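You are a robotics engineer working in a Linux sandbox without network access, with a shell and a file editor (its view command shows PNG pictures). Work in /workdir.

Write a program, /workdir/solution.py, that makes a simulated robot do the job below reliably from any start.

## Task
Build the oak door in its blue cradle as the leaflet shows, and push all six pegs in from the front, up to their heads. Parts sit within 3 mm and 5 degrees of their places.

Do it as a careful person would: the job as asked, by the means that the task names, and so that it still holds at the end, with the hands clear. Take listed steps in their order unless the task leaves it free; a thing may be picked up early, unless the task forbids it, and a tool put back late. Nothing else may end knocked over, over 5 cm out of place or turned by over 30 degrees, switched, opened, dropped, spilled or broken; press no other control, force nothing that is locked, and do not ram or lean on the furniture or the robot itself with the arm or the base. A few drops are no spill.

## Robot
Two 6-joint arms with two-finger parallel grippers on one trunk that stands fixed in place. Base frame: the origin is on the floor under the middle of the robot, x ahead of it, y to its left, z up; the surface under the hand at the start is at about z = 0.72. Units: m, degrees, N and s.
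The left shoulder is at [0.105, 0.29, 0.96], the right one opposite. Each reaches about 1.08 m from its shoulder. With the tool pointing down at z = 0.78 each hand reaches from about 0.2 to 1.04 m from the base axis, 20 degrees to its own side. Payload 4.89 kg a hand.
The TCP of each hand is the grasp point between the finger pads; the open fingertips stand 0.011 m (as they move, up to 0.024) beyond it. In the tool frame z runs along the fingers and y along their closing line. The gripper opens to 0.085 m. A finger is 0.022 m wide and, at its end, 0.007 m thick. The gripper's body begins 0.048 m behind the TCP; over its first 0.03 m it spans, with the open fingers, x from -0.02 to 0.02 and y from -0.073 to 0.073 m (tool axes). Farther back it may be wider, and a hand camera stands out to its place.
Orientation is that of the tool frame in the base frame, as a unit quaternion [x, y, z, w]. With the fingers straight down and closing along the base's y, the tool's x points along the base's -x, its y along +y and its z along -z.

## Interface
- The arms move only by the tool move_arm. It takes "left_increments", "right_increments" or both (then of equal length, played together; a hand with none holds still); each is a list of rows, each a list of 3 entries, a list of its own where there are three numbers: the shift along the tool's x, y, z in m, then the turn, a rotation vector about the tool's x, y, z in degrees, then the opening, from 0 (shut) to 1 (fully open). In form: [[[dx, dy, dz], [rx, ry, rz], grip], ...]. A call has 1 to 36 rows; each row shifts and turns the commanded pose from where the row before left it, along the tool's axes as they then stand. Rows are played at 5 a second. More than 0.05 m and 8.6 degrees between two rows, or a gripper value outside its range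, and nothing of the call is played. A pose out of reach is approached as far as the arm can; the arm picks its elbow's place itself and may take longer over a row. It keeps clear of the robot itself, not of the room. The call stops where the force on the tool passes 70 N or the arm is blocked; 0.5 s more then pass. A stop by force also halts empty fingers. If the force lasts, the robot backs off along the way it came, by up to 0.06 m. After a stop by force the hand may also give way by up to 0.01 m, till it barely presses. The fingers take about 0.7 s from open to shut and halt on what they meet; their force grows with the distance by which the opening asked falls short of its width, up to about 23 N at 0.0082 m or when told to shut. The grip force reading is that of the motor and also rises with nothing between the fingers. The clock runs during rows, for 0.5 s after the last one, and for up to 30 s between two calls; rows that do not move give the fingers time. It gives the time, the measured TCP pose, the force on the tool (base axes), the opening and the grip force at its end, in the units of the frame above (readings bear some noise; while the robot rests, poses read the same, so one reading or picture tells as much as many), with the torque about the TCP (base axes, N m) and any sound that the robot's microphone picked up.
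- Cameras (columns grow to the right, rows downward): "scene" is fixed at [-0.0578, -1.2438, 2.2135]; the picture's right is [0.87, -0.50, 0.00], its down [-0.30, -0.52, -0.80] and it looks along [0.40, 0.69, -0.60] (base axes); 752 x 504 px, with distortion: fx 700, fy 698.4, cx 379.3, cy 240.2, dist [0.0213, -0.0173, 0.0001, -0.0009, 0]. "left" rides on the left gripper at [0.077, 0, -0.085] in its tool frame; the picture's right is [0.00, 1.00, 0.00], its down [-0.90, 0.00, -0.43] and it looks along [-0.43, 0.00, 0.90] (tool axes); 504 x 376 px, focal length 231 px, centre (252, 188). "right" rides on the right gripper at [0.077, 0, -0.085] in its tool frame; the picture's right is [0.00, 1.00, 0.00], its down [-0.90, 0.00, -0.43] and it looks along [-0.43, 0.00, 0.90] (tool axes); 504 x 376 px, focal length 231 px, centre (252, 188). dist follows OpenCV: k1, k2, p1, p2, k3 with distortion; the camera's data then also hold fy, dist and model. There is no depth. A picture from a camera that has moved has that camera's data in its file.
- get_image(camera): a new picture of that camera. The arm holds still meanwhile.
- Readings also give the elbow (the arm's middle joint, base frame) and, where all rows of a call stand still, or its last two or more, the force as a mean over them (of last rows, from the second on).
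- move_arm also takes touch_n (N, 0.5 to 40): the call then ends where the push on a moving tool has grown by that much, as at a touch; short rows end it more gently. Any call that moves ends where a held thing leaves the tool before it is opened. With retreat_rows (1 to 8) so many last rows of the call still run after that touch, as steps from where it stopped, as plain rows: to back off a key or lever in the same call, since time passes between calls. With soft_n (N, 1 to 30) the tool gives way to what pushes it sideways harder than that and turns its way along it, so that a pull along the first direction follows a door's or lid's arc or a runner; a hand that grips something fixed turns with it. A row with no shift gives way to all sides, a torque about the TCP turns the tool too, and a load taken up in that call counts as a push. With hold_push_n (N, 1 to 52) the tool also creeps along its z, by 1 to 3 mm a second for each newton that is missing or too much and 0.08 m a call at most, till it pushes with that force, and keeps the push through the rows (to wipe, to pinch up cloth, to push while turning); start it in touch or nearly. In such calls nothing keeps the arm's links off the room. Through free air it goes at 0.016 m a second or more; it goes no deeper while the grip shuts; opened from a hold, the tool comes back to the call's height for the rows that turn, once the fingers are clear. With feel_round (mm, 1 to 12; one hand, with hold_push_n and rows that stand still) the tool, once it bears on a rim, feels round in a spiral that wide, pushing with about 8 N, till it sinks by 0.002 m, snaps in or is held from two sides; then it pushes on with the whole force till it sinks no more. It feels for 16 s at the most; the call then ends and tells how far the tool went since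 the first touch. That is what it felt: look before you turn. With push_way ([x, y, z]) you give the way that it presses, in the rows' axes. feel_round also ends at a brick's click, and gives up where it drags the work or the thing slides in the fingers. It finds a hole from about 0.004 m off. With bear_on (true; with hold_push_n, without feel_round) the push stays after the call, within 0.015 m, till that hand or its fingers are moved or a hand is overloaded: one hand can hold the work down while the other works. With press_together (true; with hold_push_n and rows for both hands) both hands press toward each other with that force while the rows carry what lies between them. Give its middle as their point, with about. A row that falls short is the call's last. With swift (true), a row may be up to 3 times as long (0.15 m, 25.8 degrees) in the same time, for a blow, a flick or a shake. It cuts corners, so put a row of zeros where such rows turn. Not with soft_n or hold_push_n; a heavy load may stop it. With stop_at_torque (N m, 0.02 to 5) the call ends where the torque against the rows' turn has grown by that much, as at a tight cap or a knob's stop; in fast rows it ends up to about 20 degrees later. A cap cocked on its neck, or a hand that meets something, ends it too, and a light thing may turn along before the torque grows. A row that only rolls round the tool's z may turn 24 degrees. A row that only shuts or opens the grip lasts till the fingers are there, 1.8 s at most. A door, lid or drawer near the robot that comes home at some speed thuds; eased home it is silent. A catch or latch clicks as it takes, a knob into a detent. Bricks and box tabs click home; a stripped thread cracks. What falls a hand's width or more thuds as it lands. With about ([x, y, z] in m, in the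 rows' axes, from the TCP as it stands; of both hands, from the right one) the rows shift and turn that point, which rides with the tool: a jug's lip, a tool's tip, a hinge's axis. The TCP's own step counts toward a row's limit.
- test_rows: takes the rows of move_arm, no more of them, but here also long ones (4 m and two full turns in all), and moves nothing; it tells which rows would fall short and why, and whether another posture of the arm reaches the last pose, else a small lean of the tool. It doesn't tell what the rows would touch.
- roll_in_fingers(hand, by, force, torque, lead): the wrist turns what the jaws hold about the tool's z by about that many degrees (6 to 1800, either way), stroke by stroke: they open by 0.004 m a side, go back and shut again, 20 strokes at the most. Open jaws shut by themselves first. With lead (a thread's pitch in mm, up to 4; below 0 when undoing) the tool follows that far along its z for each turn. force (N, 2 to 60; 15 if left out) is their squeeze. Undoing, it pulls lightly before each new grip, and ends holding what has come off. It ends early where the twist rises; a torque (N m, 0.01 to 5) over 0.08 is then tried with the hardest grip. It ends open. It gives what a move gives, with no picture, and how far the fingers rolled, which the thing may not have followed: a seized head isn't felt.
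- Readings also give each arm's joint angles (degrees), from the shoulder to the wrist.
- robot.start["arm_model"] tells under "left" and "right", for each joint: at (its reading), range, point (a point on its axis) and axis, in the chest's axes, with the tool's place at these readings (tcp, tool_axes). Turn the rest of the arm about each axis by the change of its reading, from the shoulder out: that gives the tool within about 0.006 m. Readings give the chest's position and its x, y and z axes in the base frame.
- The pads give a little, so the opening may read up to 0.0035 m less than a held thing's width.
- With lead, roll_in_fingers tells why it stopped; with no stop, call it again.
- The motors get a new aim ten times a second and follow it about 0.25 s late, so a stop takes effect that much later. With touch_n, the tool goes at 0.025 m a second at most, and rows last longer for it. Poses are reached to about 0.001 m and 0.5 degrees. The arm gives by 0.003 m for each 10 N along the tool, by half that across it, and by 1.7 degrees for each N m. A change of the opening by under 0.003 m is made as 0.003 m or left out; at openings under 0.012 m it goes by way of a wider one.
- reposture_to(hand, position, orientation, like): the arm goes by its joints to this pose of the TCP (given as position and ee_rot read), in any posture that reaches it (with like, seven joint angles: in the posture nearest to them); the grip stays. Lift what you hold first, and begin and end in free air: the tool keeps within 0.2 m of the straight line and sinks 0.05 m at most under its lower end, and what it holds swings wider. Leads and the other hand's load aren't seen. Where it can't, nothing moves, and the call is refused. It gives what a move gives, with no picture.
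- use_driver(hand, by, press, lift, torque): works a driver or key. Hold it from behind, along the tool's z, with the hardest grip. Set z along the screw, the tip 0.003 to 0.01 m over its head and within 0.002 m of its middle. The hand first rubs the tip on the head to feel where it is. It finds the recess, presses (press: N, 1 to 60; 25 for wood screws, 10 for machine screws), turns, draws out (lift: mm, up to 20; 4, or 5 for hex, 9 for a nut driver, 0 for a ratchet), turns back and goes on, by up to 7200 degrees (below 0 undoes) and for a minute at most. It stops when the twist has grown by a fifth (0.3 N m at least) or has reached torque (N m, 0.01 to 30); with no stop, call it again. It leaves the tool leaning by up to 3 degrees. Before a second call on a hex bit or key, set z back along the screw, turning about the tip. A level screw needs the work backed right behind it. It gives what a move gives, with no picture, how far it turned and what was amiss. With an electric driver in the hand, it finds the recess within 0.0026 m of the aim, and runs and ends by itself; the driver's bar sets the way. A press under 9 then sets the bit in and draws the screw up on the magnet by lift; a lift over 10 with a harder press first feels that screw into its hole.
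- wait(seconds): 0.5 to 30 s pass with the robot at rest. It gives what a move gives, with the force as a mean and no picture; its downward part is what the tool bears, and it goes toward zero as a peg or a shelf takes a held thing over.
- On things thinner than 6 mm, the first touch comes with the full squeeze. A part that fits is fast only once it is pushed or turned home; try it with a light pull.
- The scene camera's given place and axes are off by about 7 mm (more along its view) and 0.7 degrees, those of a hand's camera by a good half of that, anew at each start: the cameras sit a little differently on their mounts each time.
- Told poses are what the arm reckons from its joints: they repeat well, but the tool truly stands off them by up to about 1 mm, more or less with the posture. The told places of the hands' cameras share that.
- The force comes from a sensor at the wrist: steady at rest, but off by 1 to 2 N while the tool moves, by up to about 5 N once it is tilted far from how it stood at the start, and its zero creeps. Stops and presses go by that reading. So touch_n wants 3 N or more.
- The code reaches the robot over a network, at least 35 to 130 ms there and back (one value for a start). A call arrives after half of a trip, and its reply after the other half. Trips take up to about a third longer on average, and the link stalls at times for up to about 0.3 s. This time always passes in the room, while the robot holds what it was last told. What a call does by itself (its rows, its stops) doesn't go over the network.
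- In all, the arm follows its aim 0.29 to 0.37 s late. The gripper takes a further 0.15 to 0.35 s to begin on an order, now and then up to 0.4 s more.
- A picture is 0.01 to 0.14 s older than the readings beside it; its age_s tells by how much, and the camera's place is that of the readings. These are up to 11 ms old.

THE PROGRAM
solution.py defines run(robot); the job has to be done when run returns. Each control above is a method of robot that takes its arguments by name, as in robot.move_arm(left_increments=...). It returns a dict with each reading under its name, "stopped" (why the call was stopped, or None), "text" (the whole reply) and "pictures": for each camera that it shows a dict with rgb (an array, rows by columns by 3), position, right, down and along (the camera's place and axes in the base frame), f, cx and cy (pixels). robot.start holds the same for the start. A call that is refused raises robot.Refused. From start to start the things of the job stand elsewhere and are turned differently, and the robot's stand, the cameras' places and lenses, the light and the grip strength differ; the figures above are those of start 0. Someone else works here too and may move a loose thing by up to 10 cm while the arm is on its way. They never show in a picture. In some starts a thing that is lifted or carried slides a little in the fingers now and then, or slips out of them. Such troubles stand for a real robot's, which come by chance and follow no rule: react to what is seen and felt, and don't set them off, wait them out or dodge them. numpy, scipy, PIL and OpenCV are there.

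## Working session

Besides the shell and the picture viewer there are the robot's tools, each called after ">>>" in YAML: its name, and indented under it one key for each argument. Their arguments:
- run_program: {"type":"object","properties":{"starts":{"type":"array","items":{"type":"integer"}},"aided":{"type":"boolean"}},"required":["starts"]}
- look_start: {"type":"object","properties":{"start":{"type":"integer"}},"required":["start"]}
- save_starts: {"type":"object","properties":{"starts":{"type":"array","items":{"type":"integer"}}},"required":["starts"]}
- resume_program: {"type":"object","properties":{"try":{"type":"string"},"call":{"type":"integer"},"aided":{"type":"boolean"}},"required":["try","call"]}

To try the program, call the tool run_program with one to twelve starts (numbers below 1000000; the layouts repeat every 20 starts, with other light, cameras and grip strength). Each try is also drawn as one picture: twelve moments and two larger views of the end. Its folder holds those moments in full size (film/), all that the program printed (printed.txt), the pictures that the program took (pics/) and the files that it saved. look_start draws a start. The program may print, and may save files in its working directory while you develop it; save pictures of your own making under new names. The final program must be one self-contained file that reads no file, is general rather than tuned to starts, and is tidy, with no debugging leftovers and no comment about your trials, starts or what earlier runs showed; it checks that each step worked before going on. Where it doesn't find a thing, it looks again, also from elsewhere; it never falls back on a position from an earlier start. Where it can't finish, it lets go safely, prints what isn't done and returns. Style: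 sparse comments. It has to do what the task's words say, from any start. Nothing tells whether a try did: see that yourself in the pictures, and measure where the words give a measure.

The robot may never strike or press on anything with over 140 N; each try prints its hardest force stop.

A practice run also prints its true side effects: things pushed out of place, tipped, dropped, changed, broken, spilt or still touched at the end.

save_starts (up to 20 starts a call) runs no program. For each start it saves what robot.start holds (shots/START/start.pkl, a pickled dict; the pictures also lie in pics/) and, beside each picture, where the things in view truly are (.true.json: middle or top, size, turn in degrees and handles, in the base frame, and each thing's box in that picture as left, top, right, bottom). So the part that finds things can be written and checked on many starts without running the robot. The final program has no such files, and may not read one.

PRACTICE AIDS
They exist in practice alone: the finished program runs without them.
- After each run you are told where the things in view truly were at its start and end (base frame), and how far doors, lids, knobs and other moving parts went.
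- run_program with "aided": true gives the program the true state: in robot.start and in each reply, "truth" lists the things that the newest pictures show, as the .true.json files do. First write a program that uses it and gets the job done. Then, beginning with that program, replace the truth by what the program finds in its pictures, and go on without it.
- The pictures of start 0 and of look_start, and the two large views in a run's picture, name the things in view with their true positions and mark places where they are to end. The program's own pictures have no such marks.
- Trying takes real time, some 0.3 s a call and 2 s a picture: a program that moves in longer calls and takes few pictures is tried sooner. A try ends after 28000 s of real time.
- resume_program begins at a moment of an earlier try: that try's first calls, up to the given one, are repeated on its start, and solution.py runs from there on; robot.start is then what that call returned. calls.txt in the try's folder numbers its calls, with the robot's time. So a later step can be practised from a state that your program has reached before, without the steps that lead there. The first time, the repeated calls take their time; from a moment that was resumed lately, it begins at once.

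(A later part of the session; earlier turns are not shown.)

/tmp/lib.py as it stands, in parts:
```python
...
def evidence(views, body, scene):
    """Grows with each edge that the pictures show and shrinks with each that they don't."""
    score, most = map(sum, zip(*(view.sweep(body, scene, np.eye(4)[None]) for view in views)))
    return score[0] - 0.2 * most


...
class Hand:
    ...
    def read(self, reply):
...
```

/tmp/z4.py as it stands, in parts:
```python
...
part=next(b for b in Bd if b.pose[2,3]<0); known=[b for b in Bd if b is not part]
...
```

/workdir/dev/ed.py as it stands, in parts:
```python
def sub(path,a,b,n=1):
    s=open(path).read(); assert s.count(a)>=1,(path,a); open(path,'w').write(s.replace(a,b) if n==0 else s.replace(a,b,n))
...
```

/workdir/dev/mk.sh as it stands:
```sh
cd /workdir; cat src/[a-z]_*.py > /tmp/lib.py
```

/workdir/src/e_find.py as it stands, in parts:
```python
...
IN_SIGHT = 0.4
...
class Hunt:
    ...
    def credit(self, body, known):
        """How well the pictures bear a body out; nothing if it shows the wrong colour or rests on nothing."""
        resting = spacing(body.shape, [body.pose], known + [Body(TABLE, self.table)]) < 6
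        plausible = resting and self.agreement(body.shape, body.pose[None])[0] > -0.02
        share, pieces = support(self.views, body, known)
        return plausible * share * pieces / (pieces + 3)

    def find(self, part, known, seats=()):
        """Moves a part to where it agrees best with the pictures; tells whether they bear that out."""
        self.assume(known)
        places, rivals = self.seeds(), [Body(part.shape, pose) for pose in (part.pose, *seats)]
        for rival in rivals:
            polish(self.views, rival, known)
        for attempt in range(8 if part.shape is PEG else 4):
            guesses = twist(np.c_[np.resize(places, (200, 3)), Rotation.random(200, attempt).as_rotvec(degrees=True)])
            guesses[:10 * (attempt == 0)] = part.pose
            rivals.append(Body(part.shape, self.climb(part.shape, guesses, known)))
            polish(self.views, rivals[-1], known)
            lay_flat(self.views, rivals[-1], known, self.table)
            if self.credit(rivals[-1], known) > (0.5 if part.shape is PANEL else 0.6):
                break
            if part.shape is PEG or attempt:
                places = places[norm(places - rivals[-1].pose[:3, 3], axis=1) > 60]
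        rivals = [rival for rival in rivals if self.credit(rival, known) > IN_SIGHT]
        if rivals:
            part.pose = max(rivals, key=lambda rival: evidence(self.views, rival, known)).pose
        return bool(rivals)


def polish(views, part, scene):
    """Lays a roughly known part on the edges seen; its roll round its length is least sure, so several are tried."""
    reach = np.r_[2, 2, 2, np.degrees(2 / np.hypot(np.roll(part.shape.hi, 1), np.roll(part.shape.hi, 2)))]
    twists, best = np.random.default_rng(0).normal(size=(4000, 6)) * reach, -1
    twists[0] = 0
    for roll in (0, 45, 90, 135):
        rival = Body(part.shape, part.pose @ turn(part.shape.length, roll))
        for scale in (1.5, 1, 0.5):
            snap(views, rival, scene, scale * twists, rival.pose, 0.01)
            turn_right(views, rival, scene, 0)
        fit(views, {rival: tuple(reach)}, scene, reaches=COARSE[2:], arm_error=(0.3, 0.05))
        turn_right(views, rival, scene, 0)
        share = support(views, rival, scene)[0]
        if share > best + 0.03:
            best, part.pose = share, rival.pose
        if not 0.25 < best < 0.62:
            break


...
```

```bash
cd /workdir && cat src/b_arm.py src/c_vision.py src/d_hand.py
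```

```text
# ---------------------------------------------------------------- arm model and path planning

UPPER, FORE, OFFSET, WRIST, TOOL = 425, 392, 134, 100, 242
LIMITS = np.array([[-165, 165], [-90, 107], [13, 158], [-60, 265], [20, 160], [-171, 171]])
JOINT_WEIGHTS = np.array([1, 1, 1, 0.5, 0.4, 0.25])
OPEN = 85
ROUGH_HAND = np.array([(0, 0, -10, 55), (0, 0, -70, 75), (75, 0, -100, 35), (0, 0, -140, 50), (0, 0, -200, 45)])


def fingertip(width):
    """How far the fingertips stand beyond the TCP."""
    return np.sqrt(57.2 ** 2 - (width / 2 - 5.5) ** 2) - 32.9


@lru_cache(None)
def hand_balls(width):
    """The hand as spheres (x, y, z, radius) in the tool frame, and how many of them are the fingers'."""
    half, tip = width / 2, fingertip(width)
    balls = []
    for s in SIDES:
        balls += [(x, s * (half + 3.6), tip - z, 3.7) for x in (-7.5, 0, 7.5) for z in np.linspace(3.5, 35, 6)]
        balls += [(x, s * (half + 9), tip - z, 4.5) for x in (-4, 4) for z in np.linspace(10, 35, 4)]
        balls += [(x, s * (half + y), tip - 44, 8) for x in (-11.5, 0, 11.5) for y in (9, 18, 27)]
        for t in np.linspace(0, 1, 5):
            outer = s * ((half + 23) * (1 - t) + (54 + 0.11 * width) * t)
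            balls += [(x, outer, tip - 46 - 45 * t, 9) for x in (-10, 0, 10)]
    fingers = len(balls)
    balls += [(x, y, -58, 10) for x in (-10, 0, 10) for y in (-16, 0, 16)]
    balls += [(0, y, -78, 21) for y in (-22, 0, 22)]
    balls += [(27 * np.cos(a), 27 * np.sin(a), -105, 11) for a in np.arange(12) * np.pi / 6]
    balls += [(0, 0, -z, 41) for z in (128, 150, 175, 200)]
    balls += [(83, 0, -97, 22), (58, 0, -112, 10), (44, 0, -118, 10)]
    balls += [(-43, y, -z, 15) for y in (-10, 10) for z in (91, 110)]
    return np.array(balls, float), fingers


def carried_balls(shape, pose):
    """Spheres along the edges of a held part."""
    points = [a + (b - a) * t for lo, hi in shape.bounds for a, b in itertools.combinations(box(*zip(lo, hi)), 2)
              if np.count_nonzero(a != b) == 1 for t in np.linspace(0, 1, int(norm(b - a) // 25) + 2)]
    points = np.unique(np.round(points, 1), axis=0)
    return np.c_[apply(pose, points), np.zeros(len(points))]


class Chain:
    """Kinematics of one arm; the right one is the left one's mirror image."""

    def __init__(self, side, base):
        self.mirror = np.array([1, 1 if side == "left" else -1, 1])
        self.base = np.asarray(base)

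    def joints(self, T):
        """The joint angles for a tool pose, or None beyond the arm's reach or limits."""
        x, z = T[:3, 0] * self.mirror, T[:3, 2] * self.mirror
        w = (T[:3, 3] - self.base) * self.mirror - TOOL * z
        if np.hypot(*w[:2]) < 2 * OFFSET:
            return None
        heading = np.arctan2(w[1], w[0]) + np.arcsin(OFFSET / np.hypot(*w[:2]))
        h = np.array([np.cos(heading), np.sin(heading), 0])
        n = np.cross(h, Z)
        a = np.cross(n, z)
        a /= norm(a) + 1e-12
        u, v = (w - WRIST * a) @ h, (w - WRIST * a) @ Z
        bend = (u * u + v * v - UPPER ** 2 - FORE ** 2) / (2 * UPPER * FORE)
        if abs(bend) > 1:
            return None
        elbow = np.arccos(bend)
        lift = np.arctan2(u, v) - np.arctan2(FORE * np.sin(elbow), UPPER + FORE * bend)
        q = np.degrees([-heading, lift, elbow, lift + elbow + np.arctan2(a[2], a @ h),
                        np.arccos(np.clip(n @ z, -1, 1)), np.arctan2(np.cross(a, x) @ z, -a @ x)])
        return q if ((q > LIMITS[:, 0]) & (q < LIMITS[:, 1])).all() else None

    def forward(self, qs):
        """Tool poses for rows of joint angles, with the centres and radii of spheres round the links."""
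        q = np.radians(np.atleast_2d(qs)).T[..., None]
        sin, cos = np.sin, np.cos
        h = cos(q[0]) * X - sin(q[0]) * Y
        n = np.cross(h, Z)
        elbow = UPPER * (sin(q[1]) * h + cos(q[1]) * Z)
        wrist = elbow + FORE * (sin(q[1] + q[2]) * h + cos(q[1] + q[2]) * Z)
        a = cos(q[3] - q[1] - q[2]) * h + sin(q[3] - q[1] - q[2]) * Z
        z = cos(q[4]) * n + sin(q[4]) * np.cross(a, n)
        x = sin(q[5]) * np.cross(z, a) - cos(q[5]) * a
        knee = wrist + OFFSET * n
        centre = knee + WRIST * a
        links = [(138 * n + t * elbow, 90) for t in np.linspace(0.2, 1, 7)]
        links += [(elbow + t * (wrist - elbow), 60) for t in np.linspace(0, 1, 9)]
        links += [(wrist - 30 * n, 52), (wrist + 50 * n, 48), (knee, 50), (knee - 30 * a, 48), (knee + 50 * a, 46),
                  (centre, 50), (centre - 25 * z, 48)]
        T = np.tile(np.eye(4), (len(h), 1, 1))
        T[:, :3, 0], T[:, :3, 2] = x * self.mirror, z * self.mirror
        T[:, :3, 1] = np.cross(T[:, :3, 2], T[:, :3, 0])
        T[:, :3, 3] = (centre + TOOL * z) * self.mirror + self.base
        return T, np.stack([p for p, _ in links], 1) * self.mirror + self.base, np.array([r for _, r in links])

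    def balls(self, qs, tool_balls):
        T, links, radii = self.forward(qs)
        centres = np.concatenate([apply(T, tool_balls[:, :3]), links], 1)
        return centres.reshape(-1, 3), np.tile(np.r_[tool_balls[:, 3], radii], len(T))


def distances(centres, radii, bodies):
    """The distance from each of some spheres to the nearest of some bodies."""
    least = np.full(len(centres), np.inf)
    for body in bodies:
        local = apply(inv(body.pose), centres)
        for lo, hi in body.shape.bounds:
            out = np.maximum(lo - local, local - hi)
            least = np.minimum(least, np.sqrt((out.clip(0) ** 2).sum(1)) + out.max(1).clip(None, 0))
    return least - radii


def clearance(centres, radii, bodies):
    return distances(centres, radii, bodies).min()


def spacing(shape, poses, bodies):
    """The least distance from a shape at any of these poses to some bodies."""
    return clearance(apply(np.array(poses), shape.dots).reshape(-1, 3), 0, bodies)


def gaps(some, others):
    """The distance from each of some spheres to the nearest of some others, up to 100."""
    (centres, radii), (other_centres, other_radii) = some, others
    outside = np.maximum(other_centres.min(0) - centres, centres - other_centres.max(0)).max(1)
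    near, least = outside < 150 + radii, np.full(len(centres), 100.0)
    least[near] = (cdist(centres[near], other_centres) - other_radii - radii[near, None]).min(1, initial=100)
    return least


def gap(some, others):
    return gaps(some, others).min()


def joint_line(a, b, step):
    return np.linspace(a, b, int(np.ceil(abs((b - a) * JOINT_WEIGHTS).max() / step)) + 1)


def find_path(chain, start, goal, rooms):
    """Joint waypoints to the goal, over and around what is in the way; rooms(qs) are their clearances."""
    first, last = rooms([start, goal])
    needed = np.clip(0.7 * min(first, last) - 1, 0.3, 12)
    if last < needed:
        return None

    def free(a, b):
        line = joint_line(a, b, 0.8)
        least = np.minimum(needed, first - 2 + abs((line - start) * JOINT_WEIGHTS).max(1))
        return (rooms(line[::5]) >= least[::5]).all() and (rooms(line) >= least).all()

    if free(start, goal):
        return [start, goal]
    nodes = [start, goal]
    for T in chain.forward([start, goal, (start + goal) / 2])[0]:
        moves = itertools.product((0, -60, -150), (0, -130, 130), (0, 60, 150, 260))
        poses = [shift(move) @ T for move in moves if move[0] or move[2]]
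        poses += [shift(25, 0, up) @ T for up in (40, 150)] + [T @ shift(-back * Z) for back in (50, 150)]
        nodes += [q for q in map(chain.joints, poses) if q is not None and rooms([q])[0] >= needed + 2]
    lengths, checked = cdist(nodes * JOINT_WEIGHTS, nodes * JOINT_WEIGHTS, "chebyshev") + 8, set()
    for _ in range(300):
        before, route = dijkstra(lengths, indices=1, return_predecessors=True)[1], [0]
        while before[route[-1]] >= 0:
            route.append(before[route[-1]])
        if route[-1] != 1:
            break
        for i, j in zip(route, route[1:]):
            if (i, j) not in checked and not free(nodes[i], nodes[j]):
                lengths[i, j] = lengths[j, i] = np.inf
                break
            checked.add((i, j))
        else:
            return [nodes[i] for i in route]
    return None


# ---------------------------------------------------------------- fitting shapes to pictures

ARM_ERROR = (0.5, 0.1)
COARSE, FINE = (4, 3, 2, 1.5, 1, 1), (2, 1.5, 1, 0.8)


@lru_cache(None)
def hand_shape(width):
    """What a hand hides from the cameras, with the edges of its pads as lines."""
    half, tip = width / 2, fingertip(width)
    solids, lines = [box(38, 42, (-240, -78)), box(20, 45, (-78, -48))], []
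    for s in SIDES:
        solids += [box(11, (s * half, s * (half + 8)), (tip - 38, tip + 1)),
                   box(11, (s * (half + 8), s * (half + 16)), (tip - 38, tip)),
                   np.r_[box(21, (s * (half + 1), s * (half + 30)), (tip - 50, tip - 37)),
                         box(21, (s * 10, s * 72), (tip - 95, tip - 85))]]
        lines += [[(11, s * (half + 1.5), tip - 37.7), (11, s * (half + 1.5), tip - 6.7)],
                  [(11, s * (half + 6.65), tip - 37.7), (11, s * (half + 6.65), tip - 13.7)],
                  [(11, s * (half + 1.5), tip - 37.7), (11, s * (half + 6.65), tip - 37.7)]]
    return Shape(solids, lines, piece=4, edged=0)


def camera_pose(picture):
    return frame(np.multiply(picture["position"], 1000), picture["right"], picture["down"], picture["along"])


class View:
    """A picture from a hand's camera, with the pose of that hand."""

    def __init__(self, picture, mount, hands):
        self.image = np.asarray(picture["rgb"], np.float32)
        self.focal, self.centre = picture["f"], np.array([picture["cx"], picture["cy"]]) - 0.5
        self.mount, self.hands, self.hand = mount, hands, hands[0]

    def camera(self):
        return self.hand.pose @ self.mount.pose

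    def project(self, points):
        local = apply(inv(self.camera()), points)
        return local[..., :2] / np.maximum(local[..., 2:], 1) * self.focal + self.centre

    def eye(self):
        return self.camera()[:3, 3]

    def shows(self, points, bodies):
        pixels = self.project(points)
        shown = ((pixels > 5) & (pixels < np.subtract(self.image.shape[1::-1], 6))).all(1)
        shown[shown] = ~hidden(self.eye(), points[shown], self.hands + bodies)
        return shown

    def covered(self, bodies):
        """A mask of the pixels that these bodies take up."""
        rows, columns = self.image.shape[:2]
        pixels = np.dstack(np.meshgrid(np.arange(0.5, columns, 2), np.arange(0.5, rows, 2)))
        rays = np.c_[(pixels.reshape(-1, 2) - self.centre) / self.focal, np.ones(pixels.size // 2)]
        mask = hidden(self.eye(), apply(self.camera(), 2000 * rays), bodies).reshape(pixels.shape[:2])
        return cv2.dilate(cv2.resize(mask.astype(np.float32), (columns, rows)), np.ones((3, 3)))

    def edges(self, points, steps, reach):
        """For each piece of edge: the nearest edge in the picture, its normal and how clear it is."""
        pixels, along = self.project(points), self.project(points + steps / 2) - self.project(points - steps / 2)
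        length = norm(along, axis=1) + 1e-6
        normals = along[:, ::-1] * (-1, 1) / length[:, None]
        offsets = np.arange(-2 * reach - 2, 2 * reach + 2.01, 0.25)
        grid = (pixels[:, None, None] + along[:, None, None] * np.linspace(-0.4, 0.4, 7)[:, None, None]
                + normals[:, None, None] * offsets[:, None]).astype(np.float32).reshape(len(points), -1, 2)
        samples = cv2.remap(self.image, grid, None, cv2.INTER_CUBIC, borderMode=cv2.BORDER_REPLICATE)
        profile = samples.reshape(len(points), 7, -1, 3).mean(1)
        slope = 4 * norm(gaussian_filter1d(profile, 2, axis=1, order=1, mode="nearest"), axis=2)
        before, here, after = slope[:, :-2], slope[:, 1:-1], slope[:, 2:]
        merit = here * ((here > before) & (here >= after)) * np.exp(-0.5 * (offsets[1:-1] / reach) ** 2)
        best = np.arange(len(points)), merit.argmax(1)
        before, here, after = before[best], here[best], after[best]
        offset = offsets[1:-1][best[1]] + (before - after) / np.minimum(before - 2 * here + after, -1e-6) / 8
        clear = np.clip((here - 4) / 25, 0, 1) * (merit[best] > 0)
        return np.where(clear > 0, offset, 0), normals, clear, np.clip((length - 1) / 6, 0, 1)

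    def outline(self, body, scene):
        points, steps = apply(body.pose, body.shape.points), body.shape.steps @ body.pose[:3, :3].T
        rays = body.shape.points - apply(inv(body.pose), self.eye())
        shown = abs((rays * body.shape.normals).sum(1)) < 0.2 * norm(rays, axis=1)
        if body is not self.hand:
            shown[shown] = self.shows(points[shown], list(dict.fromkeys([body] + scene)))
        return points[shown], steps[shown]

    def match(self, body, scene, reach):
        points, steps = self.outline(body, scene)
        return (points, *self.edges(points, steps, reach)) if len(points) else None

    @cached_property
    def grain(self):
        """The direction of the picture's edges as a doubled angle, weighted by how clear they are."""
        smooth = np.log(cv2.GaussianBlur(self.image, (0, 0), 0.7) + 20)
        across, down = (cv2.Sobel(smooth, -1, *way) / 8 for way in ((1, 0), (0, 1)))
        field = np.dstack([(down ** 2 - across ** 2).sum(2), (-2 * across * down).sum(2)])
        return cv2.GaussianBlur(field / (norm(field, axis=2, keepdims=True) + 0.002), (0, 0), 0.7)

    def sweep(self, body, scene, motions):
        """How well a body's edges agree with the picture after each of many small motions, and the most they could."""
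        points, steps = self.outline(body, scene)
        if not len(points):
            return np.zeros(len(motions)), 0
        along = (self.project(points + steps / 2) - self.project(points - steps / 2)) @ (1, 1j) + 1e-6
        size = np.minimum(abs(along), 8)
        wanted = size * (along / abs(along)) ** 2
        scores = []
        for some in np.array_split(motions, len(motions) // 2000 + 1):
            seen = cv2.remap(self.grain, self.project(apply(some, points)).astype(np.float32), None, cv2.INTER_LINEAR)
            scores.append(seen[..., 0] @ wanted.real + seen[..., 1] @ wanted.imag)
        return np.concatenate(scores), size.sum()


def lattice(reach, step=2):
    """Twists on a grid round zero."""
    reach = np.r_[reach, np.zeros(6 - len(reach))]
    axes = [np.arange(-(r // s), r // s + 1) * s for r, s in zip(reach, np.broadcast_to(step, 6))]
    return np.stack(np.meshgrid(*axes), -1).reshape(-1, 6)


def snap(views, body, scene, twists, about=np.eye(4), reluctance=0):
    """Moves a body by the twist after which its edges agree best with the pictures, and tells how well they do."""
    motions = about @ twist(twists) @ inv(about)
    scores, most = map(sum, zip(*(view.sweep(body, scene, motions) for view in views)))
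    sizes = norm(twists / (abs(twists).max(0) + 1e-6), axis=1)
    best = (scores - reluctance * sizes * (most + 1)).argmax()
    body.pose = motions[best] @ body.pose
    return scores[best] / (most + 40)


def evidence(views, body, scene):
    """Grows with each edge that the pictures show and shrinks with each that they don't."""
    score, most = map(sum, zip(*(view.sweep(body, scene, np.eye(4)[None]) for view in views)))
    return score[0] - 0.2 * most


def hollowness(views, body, scene):
    """How much darker than their rims a body's holes and grooves show."""
    mouths, rims = np.transpose(HOLLOWS[body.shape], (1, 0, 2))
    points, total = apply(body.pose, [mouths, mouths + rims, mouths - rims]), 0
    for view in views:
        shown = view.shows(points.reshape(-1, 3), [body] + scene).reshape(3, -1).all(0)
        pixels = view.project(points).astype(np.float32)
        light = np.log(cv2.remap(view.image, pixels, None, cv2.INTER_LINEAR).sum(2) + 20)
        weights = shown * np.clip(norm(pixels[1] - pixels[0], axis=1) / 2 - 0.7, 0, 1)
        total += (np.clip(light[1:].min(0) - light[0], 0, 0.6) - 0.15) @ weights
    return total


def align_mount(views):
    """Shifts a camera on its mount until the finger pads show where they are."""
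    shifts = twist(lattice((11, 11, 20), 1))
    scores = sum(view.sweep(view.hand, [], view.camera() @ shifts @ inv(view.camera()))[0] for view in views)
    views[0].mount.pose = views[0].mount.pose @ inv(shifts[scores.argmax()])


def firmness(sigma, within=np.eye(4)):
    """Inverse covariance of a body's pose, from how far it may shift and turn in a frame that it stands within."""
    rates = np.array([untwist(within @ twist(1e-3 * way) @ inv(within)) for way in np.eye(6)]) * 1e3
    return rates / np.repeat(sigma, 6 // len(sigma)) ** 2 @ rates.T


def fit(views, loose, scene, anchors=(), reaches=FINE, arm_error=ARM_ERROR):
    """Moves the loose bodies, given with how far they may be off, until their edges lie on those seen."""
    bodies = [b for b in loose if b.shape] + list(anchors)
    scene = list(dict.fromkeys(scene + bodies))
    loose = {**loose, **{view.hand: arm_error for view in views}}
    slot = {body: slice(6 * i, 6 * i + 6) for i, body in enumerate(loose)}
    prior = block_diag(*(sigma if np.ndim(sigma) == 2 else firmness(sigma) for sigma in loose.values()))
    first = {body: inv(body.pose) for body in loose}
    for reach in reaches:
        rows = [np.zeros((0, len(prior) + 2))]
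        for view in views:
            camera = view.camera()
            for body in bodies + [view.hand] * (view.mount in loose):
                found = view.match(body, scene, reach)
                if found is None:
                    continue
                points, offsets, normals, clear, size = found
                local = apply(inv(camera), points)
                pull = np.c_[normals, -(normals * local[:, :2]).sum(1) / local[:, 2]] * view.focal / local[:, 2:]
                block = np.c_[np.zeros((len(points), len(prior))), offsets, clear * size / (1 + clear @ size / 30)]
                for mover, T, sign in ((body, body.pose, 1), (view.hand, view.hand.pose, -1), (view.mount, camera, -1)):
                    if mover in loose:
                        g = pull @ camera[:3, :3].T @ T[:3, :3]
                        block[:, slot[mover]] += sign * np.c_[g, np.radians(np.cross(apply(inv(T), points), g))]
                rows.append(block)
        rows = np.vstack(rows)
        J, offsets, weights = rows[:, :-2], rows[:, -2], rows[:, -1]
        moved, step = np.concatenate([untwist(first[b] @ b.pose) for b in loose]), np.zeros(len(prior))
        for _ in range(6):
            weighted = J.T * (4 * weights / (1 + ((J @ step - offsets) / (0.45 * reach)) ** 2) ** 2)
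            step = np.linalg.solve(weighted @ J + prior, weighted @ offsets - prior @ moved)
        for body in loose:
            body.pose = body.pose @ twist(step[slot[body]])


def support(views, body, scene):
    """The share of a body's edges that the pictures bear out, and how many pieces of edge do so."""
    good = total = 0
    for view in views:
        found = view.match(body, scene, 1)
        if found:
            _, offsets, _, clear, size = found
            good += (np.sqrt(clear) * np.exp(-(offsets / 0.8) ** 2)) @ size
            total += size.sum()
    return good / (total + 1), good


# ---------------------------------------------------------------- moving a hand

STANDOFF = 45
NOWHERE = shift(-2000 * Z)


class Hand:
    def __init__(self, robot, side):
        self.robot, self.side = robot, side
        start = robot.start
        self.chain = Chain(side, 1000 * np.add(start["chest position"], start["arm_model"][side]["point"][0]))
        self.read(start)
        self.aim, self.opening = self.pose, OPEN
        self.mount = Body(None, inv(self.pose) @ camera_pose(start["pictures"][side]))
        self.rest = shift(self.chain.base + (320, 20 * self.chain.mirror[1], 150)) @ HALF_TURNS[1]
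        self.parked = self.spheres([self.chain.joints(self.rest)])
        self.other = self.load = self.hold = None
        self.claim, self.brink = [], 0

    def read(self, reply):
        def get(name):
            return np.array(reply[f"{self.side}_{name}"], float)

        self.pose = shift(1000 * get("position"))
        self.pose[:3, :3] = Rotation.from_quat(get("ee_rot")).as_matrix()
        self.force, self.width = get("contact_force"), 1000 * float(get("gripper_width"))
        self.angles = np.delete(get("joint angles"), 2)

    def look(self, picture=None):
        picture = picture or self.robot.get_image(camera=self.side)["pictures"][self.side]
        return View(picture, self.mount, [Body(hand_shape(round(h.width)), h.pose) for h in (self, self.other)])

    def viewpoint(self, point, heading, dip, distance):
        """The tool pose from which a point shows well clear of the fingers."""
        sight = shift(point) @ turn(Z, heading) @ turn(Y, dip) @ shift(-distance * X)
        return sight @ turn(Y, -16) @ frame(0 * X, Y, Z, X) @ inv(self.mount.pose)

    def play(self, poses, **options):
        """Sends a row for each pose; gives the reason if the robot stopped short."""
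        steps = [untwist(inv(a) @ b) for a, b in zip([self.aim] + poses, poses)]
        rows = [[(s[:3] / 1000).tolist(), s[3:].tolist(), self.opening / OPEN] for s in steps]
        for i in range(0, len(rows), 36):
            reply = self.robot.move_arm(**{f"{self.side}_increments": rows[i:i + 36]}, **options)
            self.read(reply)
            self.other.read(reply)
            stopped, barred = reply["stopped"], any("out of reach" in key for key in reply)
            if stopped or barred:
                break
        self.aim = self.pose if stopped or barred else poses[-1]
        for hand in (self, self.other):
            hand.mind_load(stopped or "")
        if barred and not stopped:
            raise Trouble(f"the {self.side} arm fell short")
        return stopped

    def mind_load(self, report):
        """A part that slips may be caught again by a thinner end as the fingers close."""
        if not self.load:
            return
        slipped = f"{self.side} hand" in report and "left the tool" in report
        if slipped:
            self.read(self.robot.wait(seconds=1.5))
        self.load.pose = self.pose @ self.hold
        if self.width < 4:
            self.load.pose, self.load = NOWHERE, None
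            raise Trouble("the part slipped out of the fingers")
        if slipped:
            raise Trouble("the part slipped in the fingers")

    def follow(self, path, pace, **options):
        """Moves along closely spaced poses at up to pace mm a row, easing in and out."""
        steps = np.array([untwist(inv(a) @ b) for a, b in zip(path, path[1:])])
        rows = np.r_[0, np.cumsum(np.maximum(norm(steps[:, :3], axis=1) / pace, norm(steps[:, 3:], axis=1) / 7))]
        count = int(np.ceil(rows[-1] + 1.01))
        speed = np.r_[0.5, np.ones(count - 2), 0.5]
        marks = np.interp(np.cumsum(speed) / speed.sum() * rows[-1], rows, np.arange(len(path)))
        at = np.minimum(marks.astype(int), len(path) - 2)
        return self.play([between(path[i], path[i + 1], m - i) for i, m in zip(at, marks)] + path[-1:], **options)

    def slide(self, goal, pace=12, **options):
        if any(self.chain.joints(between(self.aim, goal, t)) is None for t in (0.5, 1)):
            raise Trouble(f"the {self.side} hand can't reach that far")
        return self.follow([self.aim, goal], pace, **options)

    def settle(self, goal, back, tolerance):
        """Brings the load to a pose, backing off to come again where the joints stick."""
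        aim = goal
        for tries_left in (2, 1, 0):
            stopped = self.slide(aim, 3, touch_n=6)
            error = apply(goal @ self.hold, self.load.shape.corners) - self.load.corners()
            if stopped or not tries_left or norm(np.cross(error, back), axis=1).max() < norm(back) * tolerance:
                return
            aim = between(aim, goal @ inv(self.pose) @ aim, 0.8)
            self.slide(shift(back) @ aim, 4)

    def set_opening(self, width):
        self.opening = float(np.clip(width, 0, OPEN))
        return self.play([self.aim] * 4)

    def back_off(self):
        self.slide(self.aim @ shift(-STANDOFF * Z), 10)

    def spheres(self, qs, width=None, load=None):
        balls = hand_balls(round(width or max(self.width, self.opening)))[0]
        return self.chain.balls(qs, balls if load is None else np.r_[balls, load])

    def rooms(self, qs, bodies, load=None, berth=10):
        """For each posture, the clearance of the arm, its hand and its load from some bodies and the other arm."""
        own, other = self.spheres(qs, load=load), self.other
        apart = gaps(own, other.spheres([other.angles] + other.claim)) - berth
        return np.minimum(distances(*own, bodies), apart).reshape(len(qs), -1).min(1)

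    def route(self, goal, bodies):
        """The legs of a free way to a pose, each as tool poses with the pace between them, or None."""
        q = self.chain.joints(goal)
        load = carried_balls(self.load.shape, self.hold) if self.load else None
        bodies = [b for b in bodies if b is not self.load]
        brink = min(self.brink, self.pose[0, 3] - 30, goal[0, 3] - 30) if self.load else -np.inf

        def rooms(qs):
            return np.minimum(self.rooms(qs, bodies, load), self.chain.forward(qs)[0][:, 0, 3] - brink)

        nodes = q is not None and find_path(self.chain, self.angles, q, rooms)
        if not nodes:
            return None
        lines = [joint_line(a, b, 1.5)[1:] for a, b in zip(nodes, nodes[1:])]
        return [(list(self.chain.forward(line)[0]), np.clip(2 * rooms(line), 8, 25 if self.load else 40))
                for line in lines if len(line)]

    def travel(self, route):
        for path, paces in route:
            stopped = self.follow([self.aim] + path, paces)
            if stopped:
                raise Trouble(f"the {self.side} hand was stopped: {stopped}")
            # The rows are relative, so the robot's aim drifts away from the one kept here.
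            self.aim = between(self.aim, self.pose, 0.75)
```

```bash
cd /workdir && sed -n 255,312p src/h_job.py; cat dev/ed.py; cat dev/wrap.py; cat dev/res.py; cat dev/sum2.sh
```

```text
        slides[:, [0, 2]] -= 2 * np.round(9 * pads[2, [0, 2]])
        part.pose = hand.pose @ hand.hold
        others = self.scene(part)
        if snap(views, part, others, slides, pads, 0.1) < 0.45:
            swung = [Body(part.shape, pads @ turn(Y, angle) @ inv(pads) @ part.pose) for angle in range(-60, 61, 20)]
            scores = [[snap(views, body, others, slides, pads, 0.03) for _ in range(2)][1] for body in swung]
            if max(scores) > snap(views, part, others, lattice([0])) + 0.05:
                part.pose = swung[np.argmax(scores)].pose
        return firmness((2, 0.7, 2, 0.12, 1.3 * step, 0.12), inv(pads) @ part.pose)

    def carry(self, hand, goal):
        """Takes the load to a pose by a lane in front of the cradle, where it stays within reach if it falls."""
        for tool in (hand.pose, goal) if norm((hand.pose - goal)[:3, 3]) > 90 else ():
            behind = apply(inv(self.cradle.pose), (tool @ hand.hold)[:3, 3])[0] - LANE
            hand.travel(behind > 35 and hand.route(self.along(-behind * X) @ tool, self.obstacles()) or [])
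        self.move(hand, goal)

    def hand_over(self, giver, steps):
        """Passes the held part to the other hand, for its seat or for a better grip of this one."""
        part, taker = giver.load, giver.other
        giving, finals = Plan(0, giver, giver.hold, giver.width), self.seatings(self.hands, part, steps)
        found = self.meeting(part, giving, finals, 40)
        if not found:
            options = ranked(self.any_plans(part.shape, [taker]))[:400:3]
            meetings = (self.meeting(part, giving, [option]) for option in options)
            found = next((m for m in meetings if m and self.meeting(part, m[0], finals)), None)
        if found:
            self.park(taker)
            self.carry(giver, found[1] @ inv(giver.hold))
            self.pick(part, found[0])
        return bool(found)

    def set_down(self, hand, steps=()):
        part, tool = hand.load, self.resting_place(hand, steps)
        self.park(hand.other)
        self.move(hand, shift(40 * Z) @ tool)
        hand.slide(tool, 6, touch_n=5)
        hand.slide(shift(-15 * Z) @ hand.aim, 2, touch_n=4)
        part.pose = shift((self.cradle.pose[2, 3] - part.corners()[:, 2].min()) * Z) @ part.pose
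        self.release(hand)

    def hover(self, hand, opening, above):
        self.park(hand.other)
        self.park(hand)
        self.move(hand, above, opening)

    def feel_down(self, hand, opening, above, touching):
        self.hover(hand, opening, above)
        hand.slide(between(above, touching, 0.8), 6)
        if not hand.slide(between(above, touching, 1.25), 2, touch_n=4):
            raise Trouble("the fingertips found nothing to bear on")

    def shove(self, part):
        """Pushes a part away from what hems it in; tells whether it could be tried."""
        paths = (path for offset in self.openings(part) for path in self.shoves(part, offset))
        found = next(filter(None, (self.easiest(part, 1, path) for path in paths)), None)
        if found:
            hand, (above, start, _, end) = found
def sub(path,a,b,n=1):
    s=open(path).read(); assert s.count(a)>=1,(path,a); open(path,'w').write(s.replace(a,b) if n==0 else s.replace(a,b,n))
def cut(path,a,b,new):
    s=open(path).read(); i=s.index(a); j=len(s) if b is None else s.index(b,i); open(path,'w').write(s[:i]+new+s[j:])
A,B,C,D,E,F,G,H=['/workdir/src/'+n for n in 'a_shapes.py b_arm.py c_vision.py d_hand.py e_find.py f_steps.py g_bench.py h_job.py'.split()]


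# ======== development logging
import pickle, traceback, time, os
np.set_printoptions(suppress=True, linewidth=220, precision=2)
_log = open("log.txt", "w"); _n = {"calls": 0, "fit": 0, "job": None, "t0": time.time()}
NM = {STILE: "stile", END_RAIL: "end", CENTRE_RAIL: "centre", PANEL: "panel", PEG: "peg", CRADLE: "cradle"}
def log(*a): print(*a, file=_log, flush=True)
def rel(T):
    return untwist(inv(_n["job"].cradle.pose) @ T)
class Spy:
    def __init__(s, r): s.r = r; s.start = r.start; s.Refused = r.Refused
    def __getattr__(s, k):
        def f(**kw):
            _n["calls"] += 1; rep = getattr(s.r, k)(**kw); _n["rep"] = rep
            if "truth" in rep and k == "get_image": _n["truth"] = rep["truth"]
            return rep
        return f
_play = Hand.play
def play(self, poses, **o):
    try: st = _play(self, poses, **o)
    except Trouble: log("   #%d lost at" % _n["calls"], rel(self.pose)[:3].round(0), _n["rep"]["stopped"], "of", len(poses), "thud" * ("thud" in _n["rep"]["text"])); raise
    rep = _n["rep"]
    snd = [l for l in rep["text"].split("\n") if any(w in l.lower() for w in ("sound", "heard", "click", "thud"))]
    log("   #%d t%.0f %s n%d" % (_n["calls"], rep["clock"], self.side[0], len(poses)), "at", rel(self.pose)[:3].round(1), "err", (self.pose - poses[-1])[:3, 3].round(1),
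        "%.1f°" % norm(untwist(inv(self.pose) @ poses[-1])[3:]), "F", self.force.round(1), "w%.1f" % self.width, o or "", (st or "")[:90], *snd)
    return st
Hand.play = play
def overlay(view, bodies, scene, sc=2):
    im = cv2.resize(view.image.astype(np.uint8)[:, :, ::-1], None, fx=sc, fy=sc, interpolation=cv2.INTER_CUBIC)
    for i, b in enumerate(bodies):
        P, D = view.outline(b, scene)
        a, c = [(view.project(P + q * .25 * D) + .5) * sc - .5 for q in (-1, 1)]
        for p, q in zip(a, c): cv2.line(im, tuple((p * 16).astype(int)), tuple((q * 16).astype(int)), (0, 255, 0) if i == 0 else (255, 255, 0), 1, cv2.LINE_AA, 4)
    return cv2.rotate(im, cv2.ROTATE_180)
SHAPES = {v: k for k, v in list(globals().items()) if isinstance(v, Shape)}
def pack(views, bodies):
    return dict(views=[dict(rgb=v.image.astype(np.uint8), f=v.focal, c=v.centre, side=int(v.mount is _n["job"].hands[1].mount), mount=v.mount.pose, hands=[b.pose for b in v.hands], w=v.widths) for v in views],
                bodies=[(SHAPES.get(b.shape), b.pose) for b in bodies])
_look = Hand.look
def look(self, *a):
    v = _look(self, *a); v.widths = [round(h.width) for h in (self, self.other)]; return v
Hand.look = look
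_fit = fit
def fit(views, loose, scene, anchors=(), *a, **kw):
    job = _n["job"]
    if not job.seen or _n.get("quiet") or len(views) > 3: return _fit(views, loose, scene, anchors, *a, **kw)
    _n["fit"] += 1; before = {b: b.pose for b in list(loose) + [v.hand for v in views]}
    everything = list(dict.fromkeys(list(loose) + list(anchors) + scene)); data = pack(views, everything); data.update(truth=_n.get("truth"), n=len(loose), anchors=len(anchors), sig=list(loose.values()))
    pickle.dump(data, open("fit%03d.pkl" % _n["fit"], "wb"))
    out = _fit(views, loose, scene, anchors, *a, **kw)
    for b in loose:
        if b.shape and b is list(loose)[0]: log("  fit%03d" % _n["fit"], NM.get(b.shape), rel(b.pose).round(1), "moved", np.r_[(b.pose - before[b])[:3, 3], untwist(inv(before[b]) @ b.pose)[3:]].round(1), "sup", np.round([support([v], b, scene) for v in views], 2).tolist())
    if 0: log("         views moved", *[np.r_[(v.hand.pose - before[v.hand])[:3, 3], untwist(inv(before[v.hand]) @ v.hand.pose)[3:]].round(2) for v in views])
    for i, v in enumerate(views): cv2.imwrite("fit%03d_%d.jpg" % (_n["fit"], i), overlay(v, [b for b in list(loose) + list(anchors) if b.shape], list(loose)[:1] + scene))
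    return out
_pick = Job.pick
def pick(self, part, plan):
    G = part.pose @ inv(plan.hold)
    log("== pick", NM[part.shape], plan.hand.side, "giver" * bool(plan.hand.other.load), "cost %.1f w%.0f z" % (plan.cost, plan.width), G[:3, 2], "cam", G[:3, 0], "real %.0fs" % (time.time() - _n["t0"]))
    return _pick(self, part, plan)
Job.pick = pick
_place = Job.place
def place(self, hand, step):
    G = self.goal(step) @ inv(hand.hold); log("== place", step.name, hand.side, "z", G[:3, 2], "cam", G[:3, 0]); return _place(self, hand, step)
Job.place = place
_fif = Job.find_in_fingers
def fif(self, hand, views):
    b = hand.load.pose; pads = hand.pose @ shift((fingertip(hand.width) - 8) * Z); out = _fif(self, hand, views)
    log("  slid", untwist(inv(pads) @ hand.load.pose @ inv(b) @ pads)[[0, 2, 4]].round(1), "views", len(views)); return out
Job.find_in_fingers = fif
_trace = trace_peg
def trace_peg(view, peg):
    _n["fit"] += 1; b = peg.pose; data = pack([view], [peg] + _n["job"].scene(peg)); data.update(truth=_n.get("truth")); pickle.dump(data, open("fit%03d.pkl" % _n["fit"], "wb"))
    s = _trace(view, peg); cv2.imwrite("fit%03d_0.jpg" % _n["fit"], overlay(view, [peg], [peg]))
    log("  trace%03d score %.2f" % (_n["fit"], s), rel(peg.pose).round(1), "moved", untwist(inv(b) @ peg.pose).round(1)); return s
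_press = Job.press_home
def press_home(self, hand, step):
    _n["press"] = step
    try: _press(self, hand, step)
    finally: _n["press"] = None; log("  CHECK", step.name, "ok" if step in self.placed else "BAD")
Job.press_home = press_home
_slide = Hand.slide
def slide(self, goal, *a, **o):
    st = _slide(self, goal, *a, **o); step = _n.get("press")
    if step and o:
        job = _n["job"]; out = job.along(step.out)[:3, 3]; c = min(apply(self.pose, box(11, 0, fingertip(0))), key=out.dot)
        log("  felt", step.name, o["touch_n"], (c - apply(job.goal(step), PEG.lo * X)).round(1), "F", self.force.round(1))
    return st
Hand.slide = slide
_insert = Job.insert
def insert(self, hand, step, aside):
    ok = _insert(self, hand, step, aside); log("  INSERT", step.name, "ok" if ok else "MISS", "goal", rel(self.goal(step))[:3].round(1), "part", rel(hand.load.pose)[:3].round(1)); return ok
Job.insert = insert
_check = Job.check
def check(self, step, part, *a):
    try: _check(self, step, part, *a)
    finally: log("  CHECK", step.name, "ok" if step in self.placed else "BAD", untwist(inv(self.goal(step)) @ part.pose).round(1))
Job.check = check
def dump_state(job, name):
    st = dict(cradle=job.cradle.pose.tolist(), loose=[(SHAPES[b.shape], b.pose.tolist()) for b in job.loose], racks=[(SHAPES[b.shape], b.pose.tolist()) for b in job.racks],
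              placed={s.name: b.pose.tolist() for s, b in job.placed.items()}, call=_n["calls"],
              hands=[dict(mount=h.mount.pose.tolist(), aim=h.aim.tolist(), opening=h.opening, brink=h.brink, load=job.loose.index(h.load) if h.load else None, hold=None if h.hold is None else h.hold.tolist()) for h in job.hands])
    pickle.dump(st, open(name, "wb"))
_advance = Job.advance
def advance(self, step):
    dump_state(self, "state%03d.pkl" % _n["calls"]); return _advance(self, step)
Job.advance = advance
_tour = Job.tour
def tour(self, *a):
    dump_state(self, "state%03d.pkl" % _n["calls"]) if self.loose else None
    v = _tour(self, *a); _n["tours"] = _n.get("tours", 0) + 1; d = pack(v, self.scene()); d["truth"] = _n.get("truth"); pickle.dump(d, open("tour%d.pkl" % _n["tours"], "wb")); return v
Job.tour = tour
_hfind = Hunt.find
def hfind(self, part, known, *a):
    ok = _hfind(self, part, known, *a); log("  HUNT", NM[part.shape], ok, "tour", _n["tours"], rel(part.pose)[:3].round(0), "up", part.pose[2, :3], "sup %.2f agree %.2f" % (support(self.views, part, known)[0], self.agreement(part.shape, part.pose[None])[0])); return ok
Hunt.find = hfind
def note(name):
    f = getattr(Job, name)
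    def g(self, *a, **k):
        log("== " + name, "real %.0fs" % (time.time() - _n["t0"])); out = f(self, *a, **k)
        if out is not None: log("  ", name, "->", out)
        return out
    setattr(Job, name, g)
for name in ("hand_over", "set_down", "take_stock", "looks_seated", "rake", "shove", "tip_up", "free_up", "recover"):
    if hasattr(Job, name): note(name)
DROPS = {} #DROPS
_travel = Hand.travel
def travel(self, route):
    job = _n["job"]; steps = job.due(); key = steps[0].name if steps else None
    if self.load and key in DROPS and key not in _n and route:
        if _n["rng"].random() < DROPS[key]:
            _n[key] = 1
            path = [self.aim] + sum((p for p, _ in route), []); end = path[-1]; k = int(_n["rng"].integers(max(1, len(path) // 5), len(path)))
            self.follow(path[:k + 1], 25); log("  DROP", key, "from", rel(self.load.pose)[:3].round(0))
            part, self.load = self.load, None; self.opening = self.width + 8
            self.follow(path[k:k + 6] + path[min(k + 5, len(path) - 1):][:1], 12); self.play([self.aim] * 5); self.opening = 0; self.play([self.aim] * 4)
            self.load = part; self.mind_load(""); self.load.pose = self.pose @ self.hold
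            return self.travel(self.route(end, job.obstacles()))
    return _travel(self, route)
Hand.travel = travel
_init = Job.__init__
def init(self, robot): _n["job"] = self; _n["rng"] = np.random.default_rng(int(robot.start["pictures"]["left"]["rgb"].sum())); _init(self, robot)
Job.__init__ = init
_trouble = Trouble.__init__
def trouble(self, *a): log("!! TROUBLE", *a); Exception.__init__(self, *a)
Trouble.__init__ = trouble
_run = run
def run(robot):
    try: _run(Spy(robot))
    except Exception: log(traceback.format_exc()); print(traceback.format_exc()[-300:])
    log("done real %.0fs" % (time.time() - _n["t0"]))
import sys,pickle,subprocess
# res.py RUN CALL [script] : solution.py resumes with the state saved at that call
run,call=sys.argv[1:3]; subprocess.run(['sh','dev/mk.sh'])
st=pickle.load(open(f'runs/{run}/state{int(call):03d}.pkl','rb'))
s=pickle.load(open(f'shots/{int(run.split("start")[1])%20}/start.pkl','rb'))
st['arm_model']=s['arm_model']; st['chest']=list(map(float,s['chest position']))
for h in st['hands']: h['brink']=float(h['brink']); h['opening']=float(h['opening'])
src=open('/tmp/lib.py').read()+open('dev/wrap.py').read()+'\n_ST='+repr(st)+'''
def experiment(job): job.build()
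def run(robot):
    spy=Spy(robot); st=_ST; _n["calls"]=st["call"]
    pic=dict(position=[0,0,0],right=X,down=Y,along=Z,rgb=np.zeros(3))
    spy.start={**robot.start,"arm_model":st["arm_model"],"chest position":st["chest"],"pictures":dict(left=pic,right=pic)}
    job=Job(spy); job.seen=True; job.cradle.pose=np.array(st['cradle'])
    mk=lambda L:[Body(globals()[n],np.array(p)) for n,p in L]
    job.loose,job.racks=mk(st['loose']),mk(st['racks']); job.placed={s:Body(s.shape,np.array(st['placed'][s.name])) for s in STEPS if s.name in st['placed']}
    for h,d in zip(job.hands,st['hands']):
        h.mount.pose=np.array(d['mount']); h.aim=np.array(d['aim']); h.opening=d['opening']; h.brink=d['brink']
        if d['load'] is not None: h.load=job.loose[d['load']]; h.hold=np.array(d['hold'])
    try: experiment(job)
    except Exception: log(traceback.format_exc()); print(traceback.format_exc()[-400:])
    dump_state(job,"state%03d.pkl" % _n["calls"]); log("done real %.0fs call %d" % (time.time() - _n["t0"],_n["calls"]))
'''+(open(sys.argv[3]).read() if len(sys.argv)>3 else '')
open('solution.py','w').write(src); exec(compile(src,'s','exec'),{})
#!/bin/bash
# one compact line per event
for d in "$@"; do echo "## $d $(tail -1 $d/log.txt)"; grep -v "^    [a-z_~^]" $d/log.txt | sed 's/\[ */[/g; s/  */ /g; s/\. / /g; s/\.\]/]/g' | awk '
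/DROP/{printf "\n %s", $0; ev=1; next} /lost at/{printf "\n NATURAL%s", $0; ev=1; next}
/HUNT/{k=$2 $3 $6 $7 $8; if (k!=last) printf " |H %s %s%s %s %s", $2, ($3=="True"?"":"NO"), $6, $7, $8; last=k; next}
/^== pick/{ if ($5=="giver") printf " |ho"; else if (ev) printf " |pick %s %s c%s %s", $3, substr($4,1,1), $6, $7; next}
/TROUBLE/{ if ($0!~/slipped/) {sub(/!! TROUBLE /,""); printf " |!!%s", substr($0,1,28)}; next}
/^== (set_down|rake|shove|tip_up)/{printf " |%s", $2; next} /MISS/{printf " |MISS"; next} /BAD/{printf " |BAD"; next} /Error|Refused/{printf " |%s", $0; next} /seated -> False/{printf " |unseated"; next}
/stopped in row.*(block|passed)/{printf " |BLOCK"; next}
/CHECK.* ok/{n++; ev=0} END{print "\n  placed",n}' | cut -c1-420 | grep -v "^$"; done
```

```bash
cd /workdir && cat > /tmp/e1.py <<'EOF'
exec(open('/workdir/dev/ed.py').read())
sub(E,"for roll in (0, 45, 90, 135):","for roll in (0, 90, 30, 150, 60, 120):")
sub(E,"""        rivals = [rival for rival in rivals if self.credit(rival, known) > IN_SIGHT]
        if rivals:
            part.pose = max(rivals, key=lambda rival: evidence(self.views, rival, known)).pose
""","""        credits = {rival: self.credit(rival, known) for rival in rivals}
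        rivals = [rival for rival in rivals if credits[rival] > max(IN_SIGHT, max(credits.values()) - 0.1)]
        if rivals:
            part.pose = max(rivals, key=lambda rival: evidence(self.views, rival, known)).pose
""")
EOF
python3 /tmp/e1.py; sh dev/mk.sh; export OMP_NUM_THREADS=1 OPENBLAS_NUM_THREADS=1; (python3 /tmp/z4.py 0 > /tmp/o0 2>&1 & python3 /tmp/z4.py 1 > /tmp/o1 2>&1; wait); cat /tmp/o0 /tmp/o1
```

```text
truth [ 8.  1. 93.] [-0.85  0.    0.53] ag 0.52 sup 0.66 ev 2699
truth polished [ 8.  1. 93.] [ 0.83 -0.    0.55] ag 0.52 sup 0.77 ev 2643
climb [ 9.  8. 91.] [ 0.25  0.03 -0.97] ag 0.53 sup 0.41 ev 922 5
   pol [ 9.  2. 94.] [-0.73  0.01  0.68] ag 0.49 sup 0.65 ev 2715 7
climb [10.  8. 91.] [ 0.31  0.03 -0.95] ag 0.53 sup 0.40 ev 953 5
   pol [ 9.  2. 94.] [-0.73  0.01  0.68] ag 0.49 sup 0.66 ev 2729 7
climb [12. 11. 89.] [ 0.4   0.03 -0.91] ag 0.53 sup 0.40 ev 878 5
   pol [ 9.  3. 94.] [-0.73  0.02  0.68] ag 0.49 sup 0.66 ev 2702 6
climb [ 9. 16. 90.] [0.36 0.01 0.93] ag 0.54 sup 0.33 ev 1039 5
   pol [ 8.  5. 96.] [-0.73 -0.01  0.68] ag 0.49 sup 0.65 ev 2488 7
truth [ 1. -0. 96.] [-1.  0.  0.] ag 0.52 sup 0.66 ev 2534
truth polished [ 0.  0. 96.] [-1.    0.   -0.01] ag 0.52 sup 0.77 ev 2659
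climb [ 3. -8. 91.] [ 0.33  0.04 -0.94] ag 0.55 sup 0.37 ev 660 5
   pol [ 1.  0. 95.] [-1.  0. -0.] ag 0.52 sup 0.77 ev 2660 14
climb [ 5. -6. 90.] [-0.33 -0.05 -0.94] ag 0.55 sup 0.37 ev 682 5
   pol [ 0.  1. 96.] [-1.  0. -0.] ag 0.52 sup 0.77 ev 2657 8
climb [ 4. -8. 90.] [ 0.33  0.04 -0.94] ag 0.55 sup 0.37 ev 658 5
   pol [ 1.  0. 95.] [-1.  0. -0.] ag 0.52 sup 0.77 ev 2663 12
climb [ 4. -7. 91.] [-0.34 -0.04 -0.94] ag 0.55 sup 0.37 ev 676 4
   pol [ 0.  0. 96.] [-1.  0. -0.] ag 0.52 sup 0.77 ev 2661 8
```

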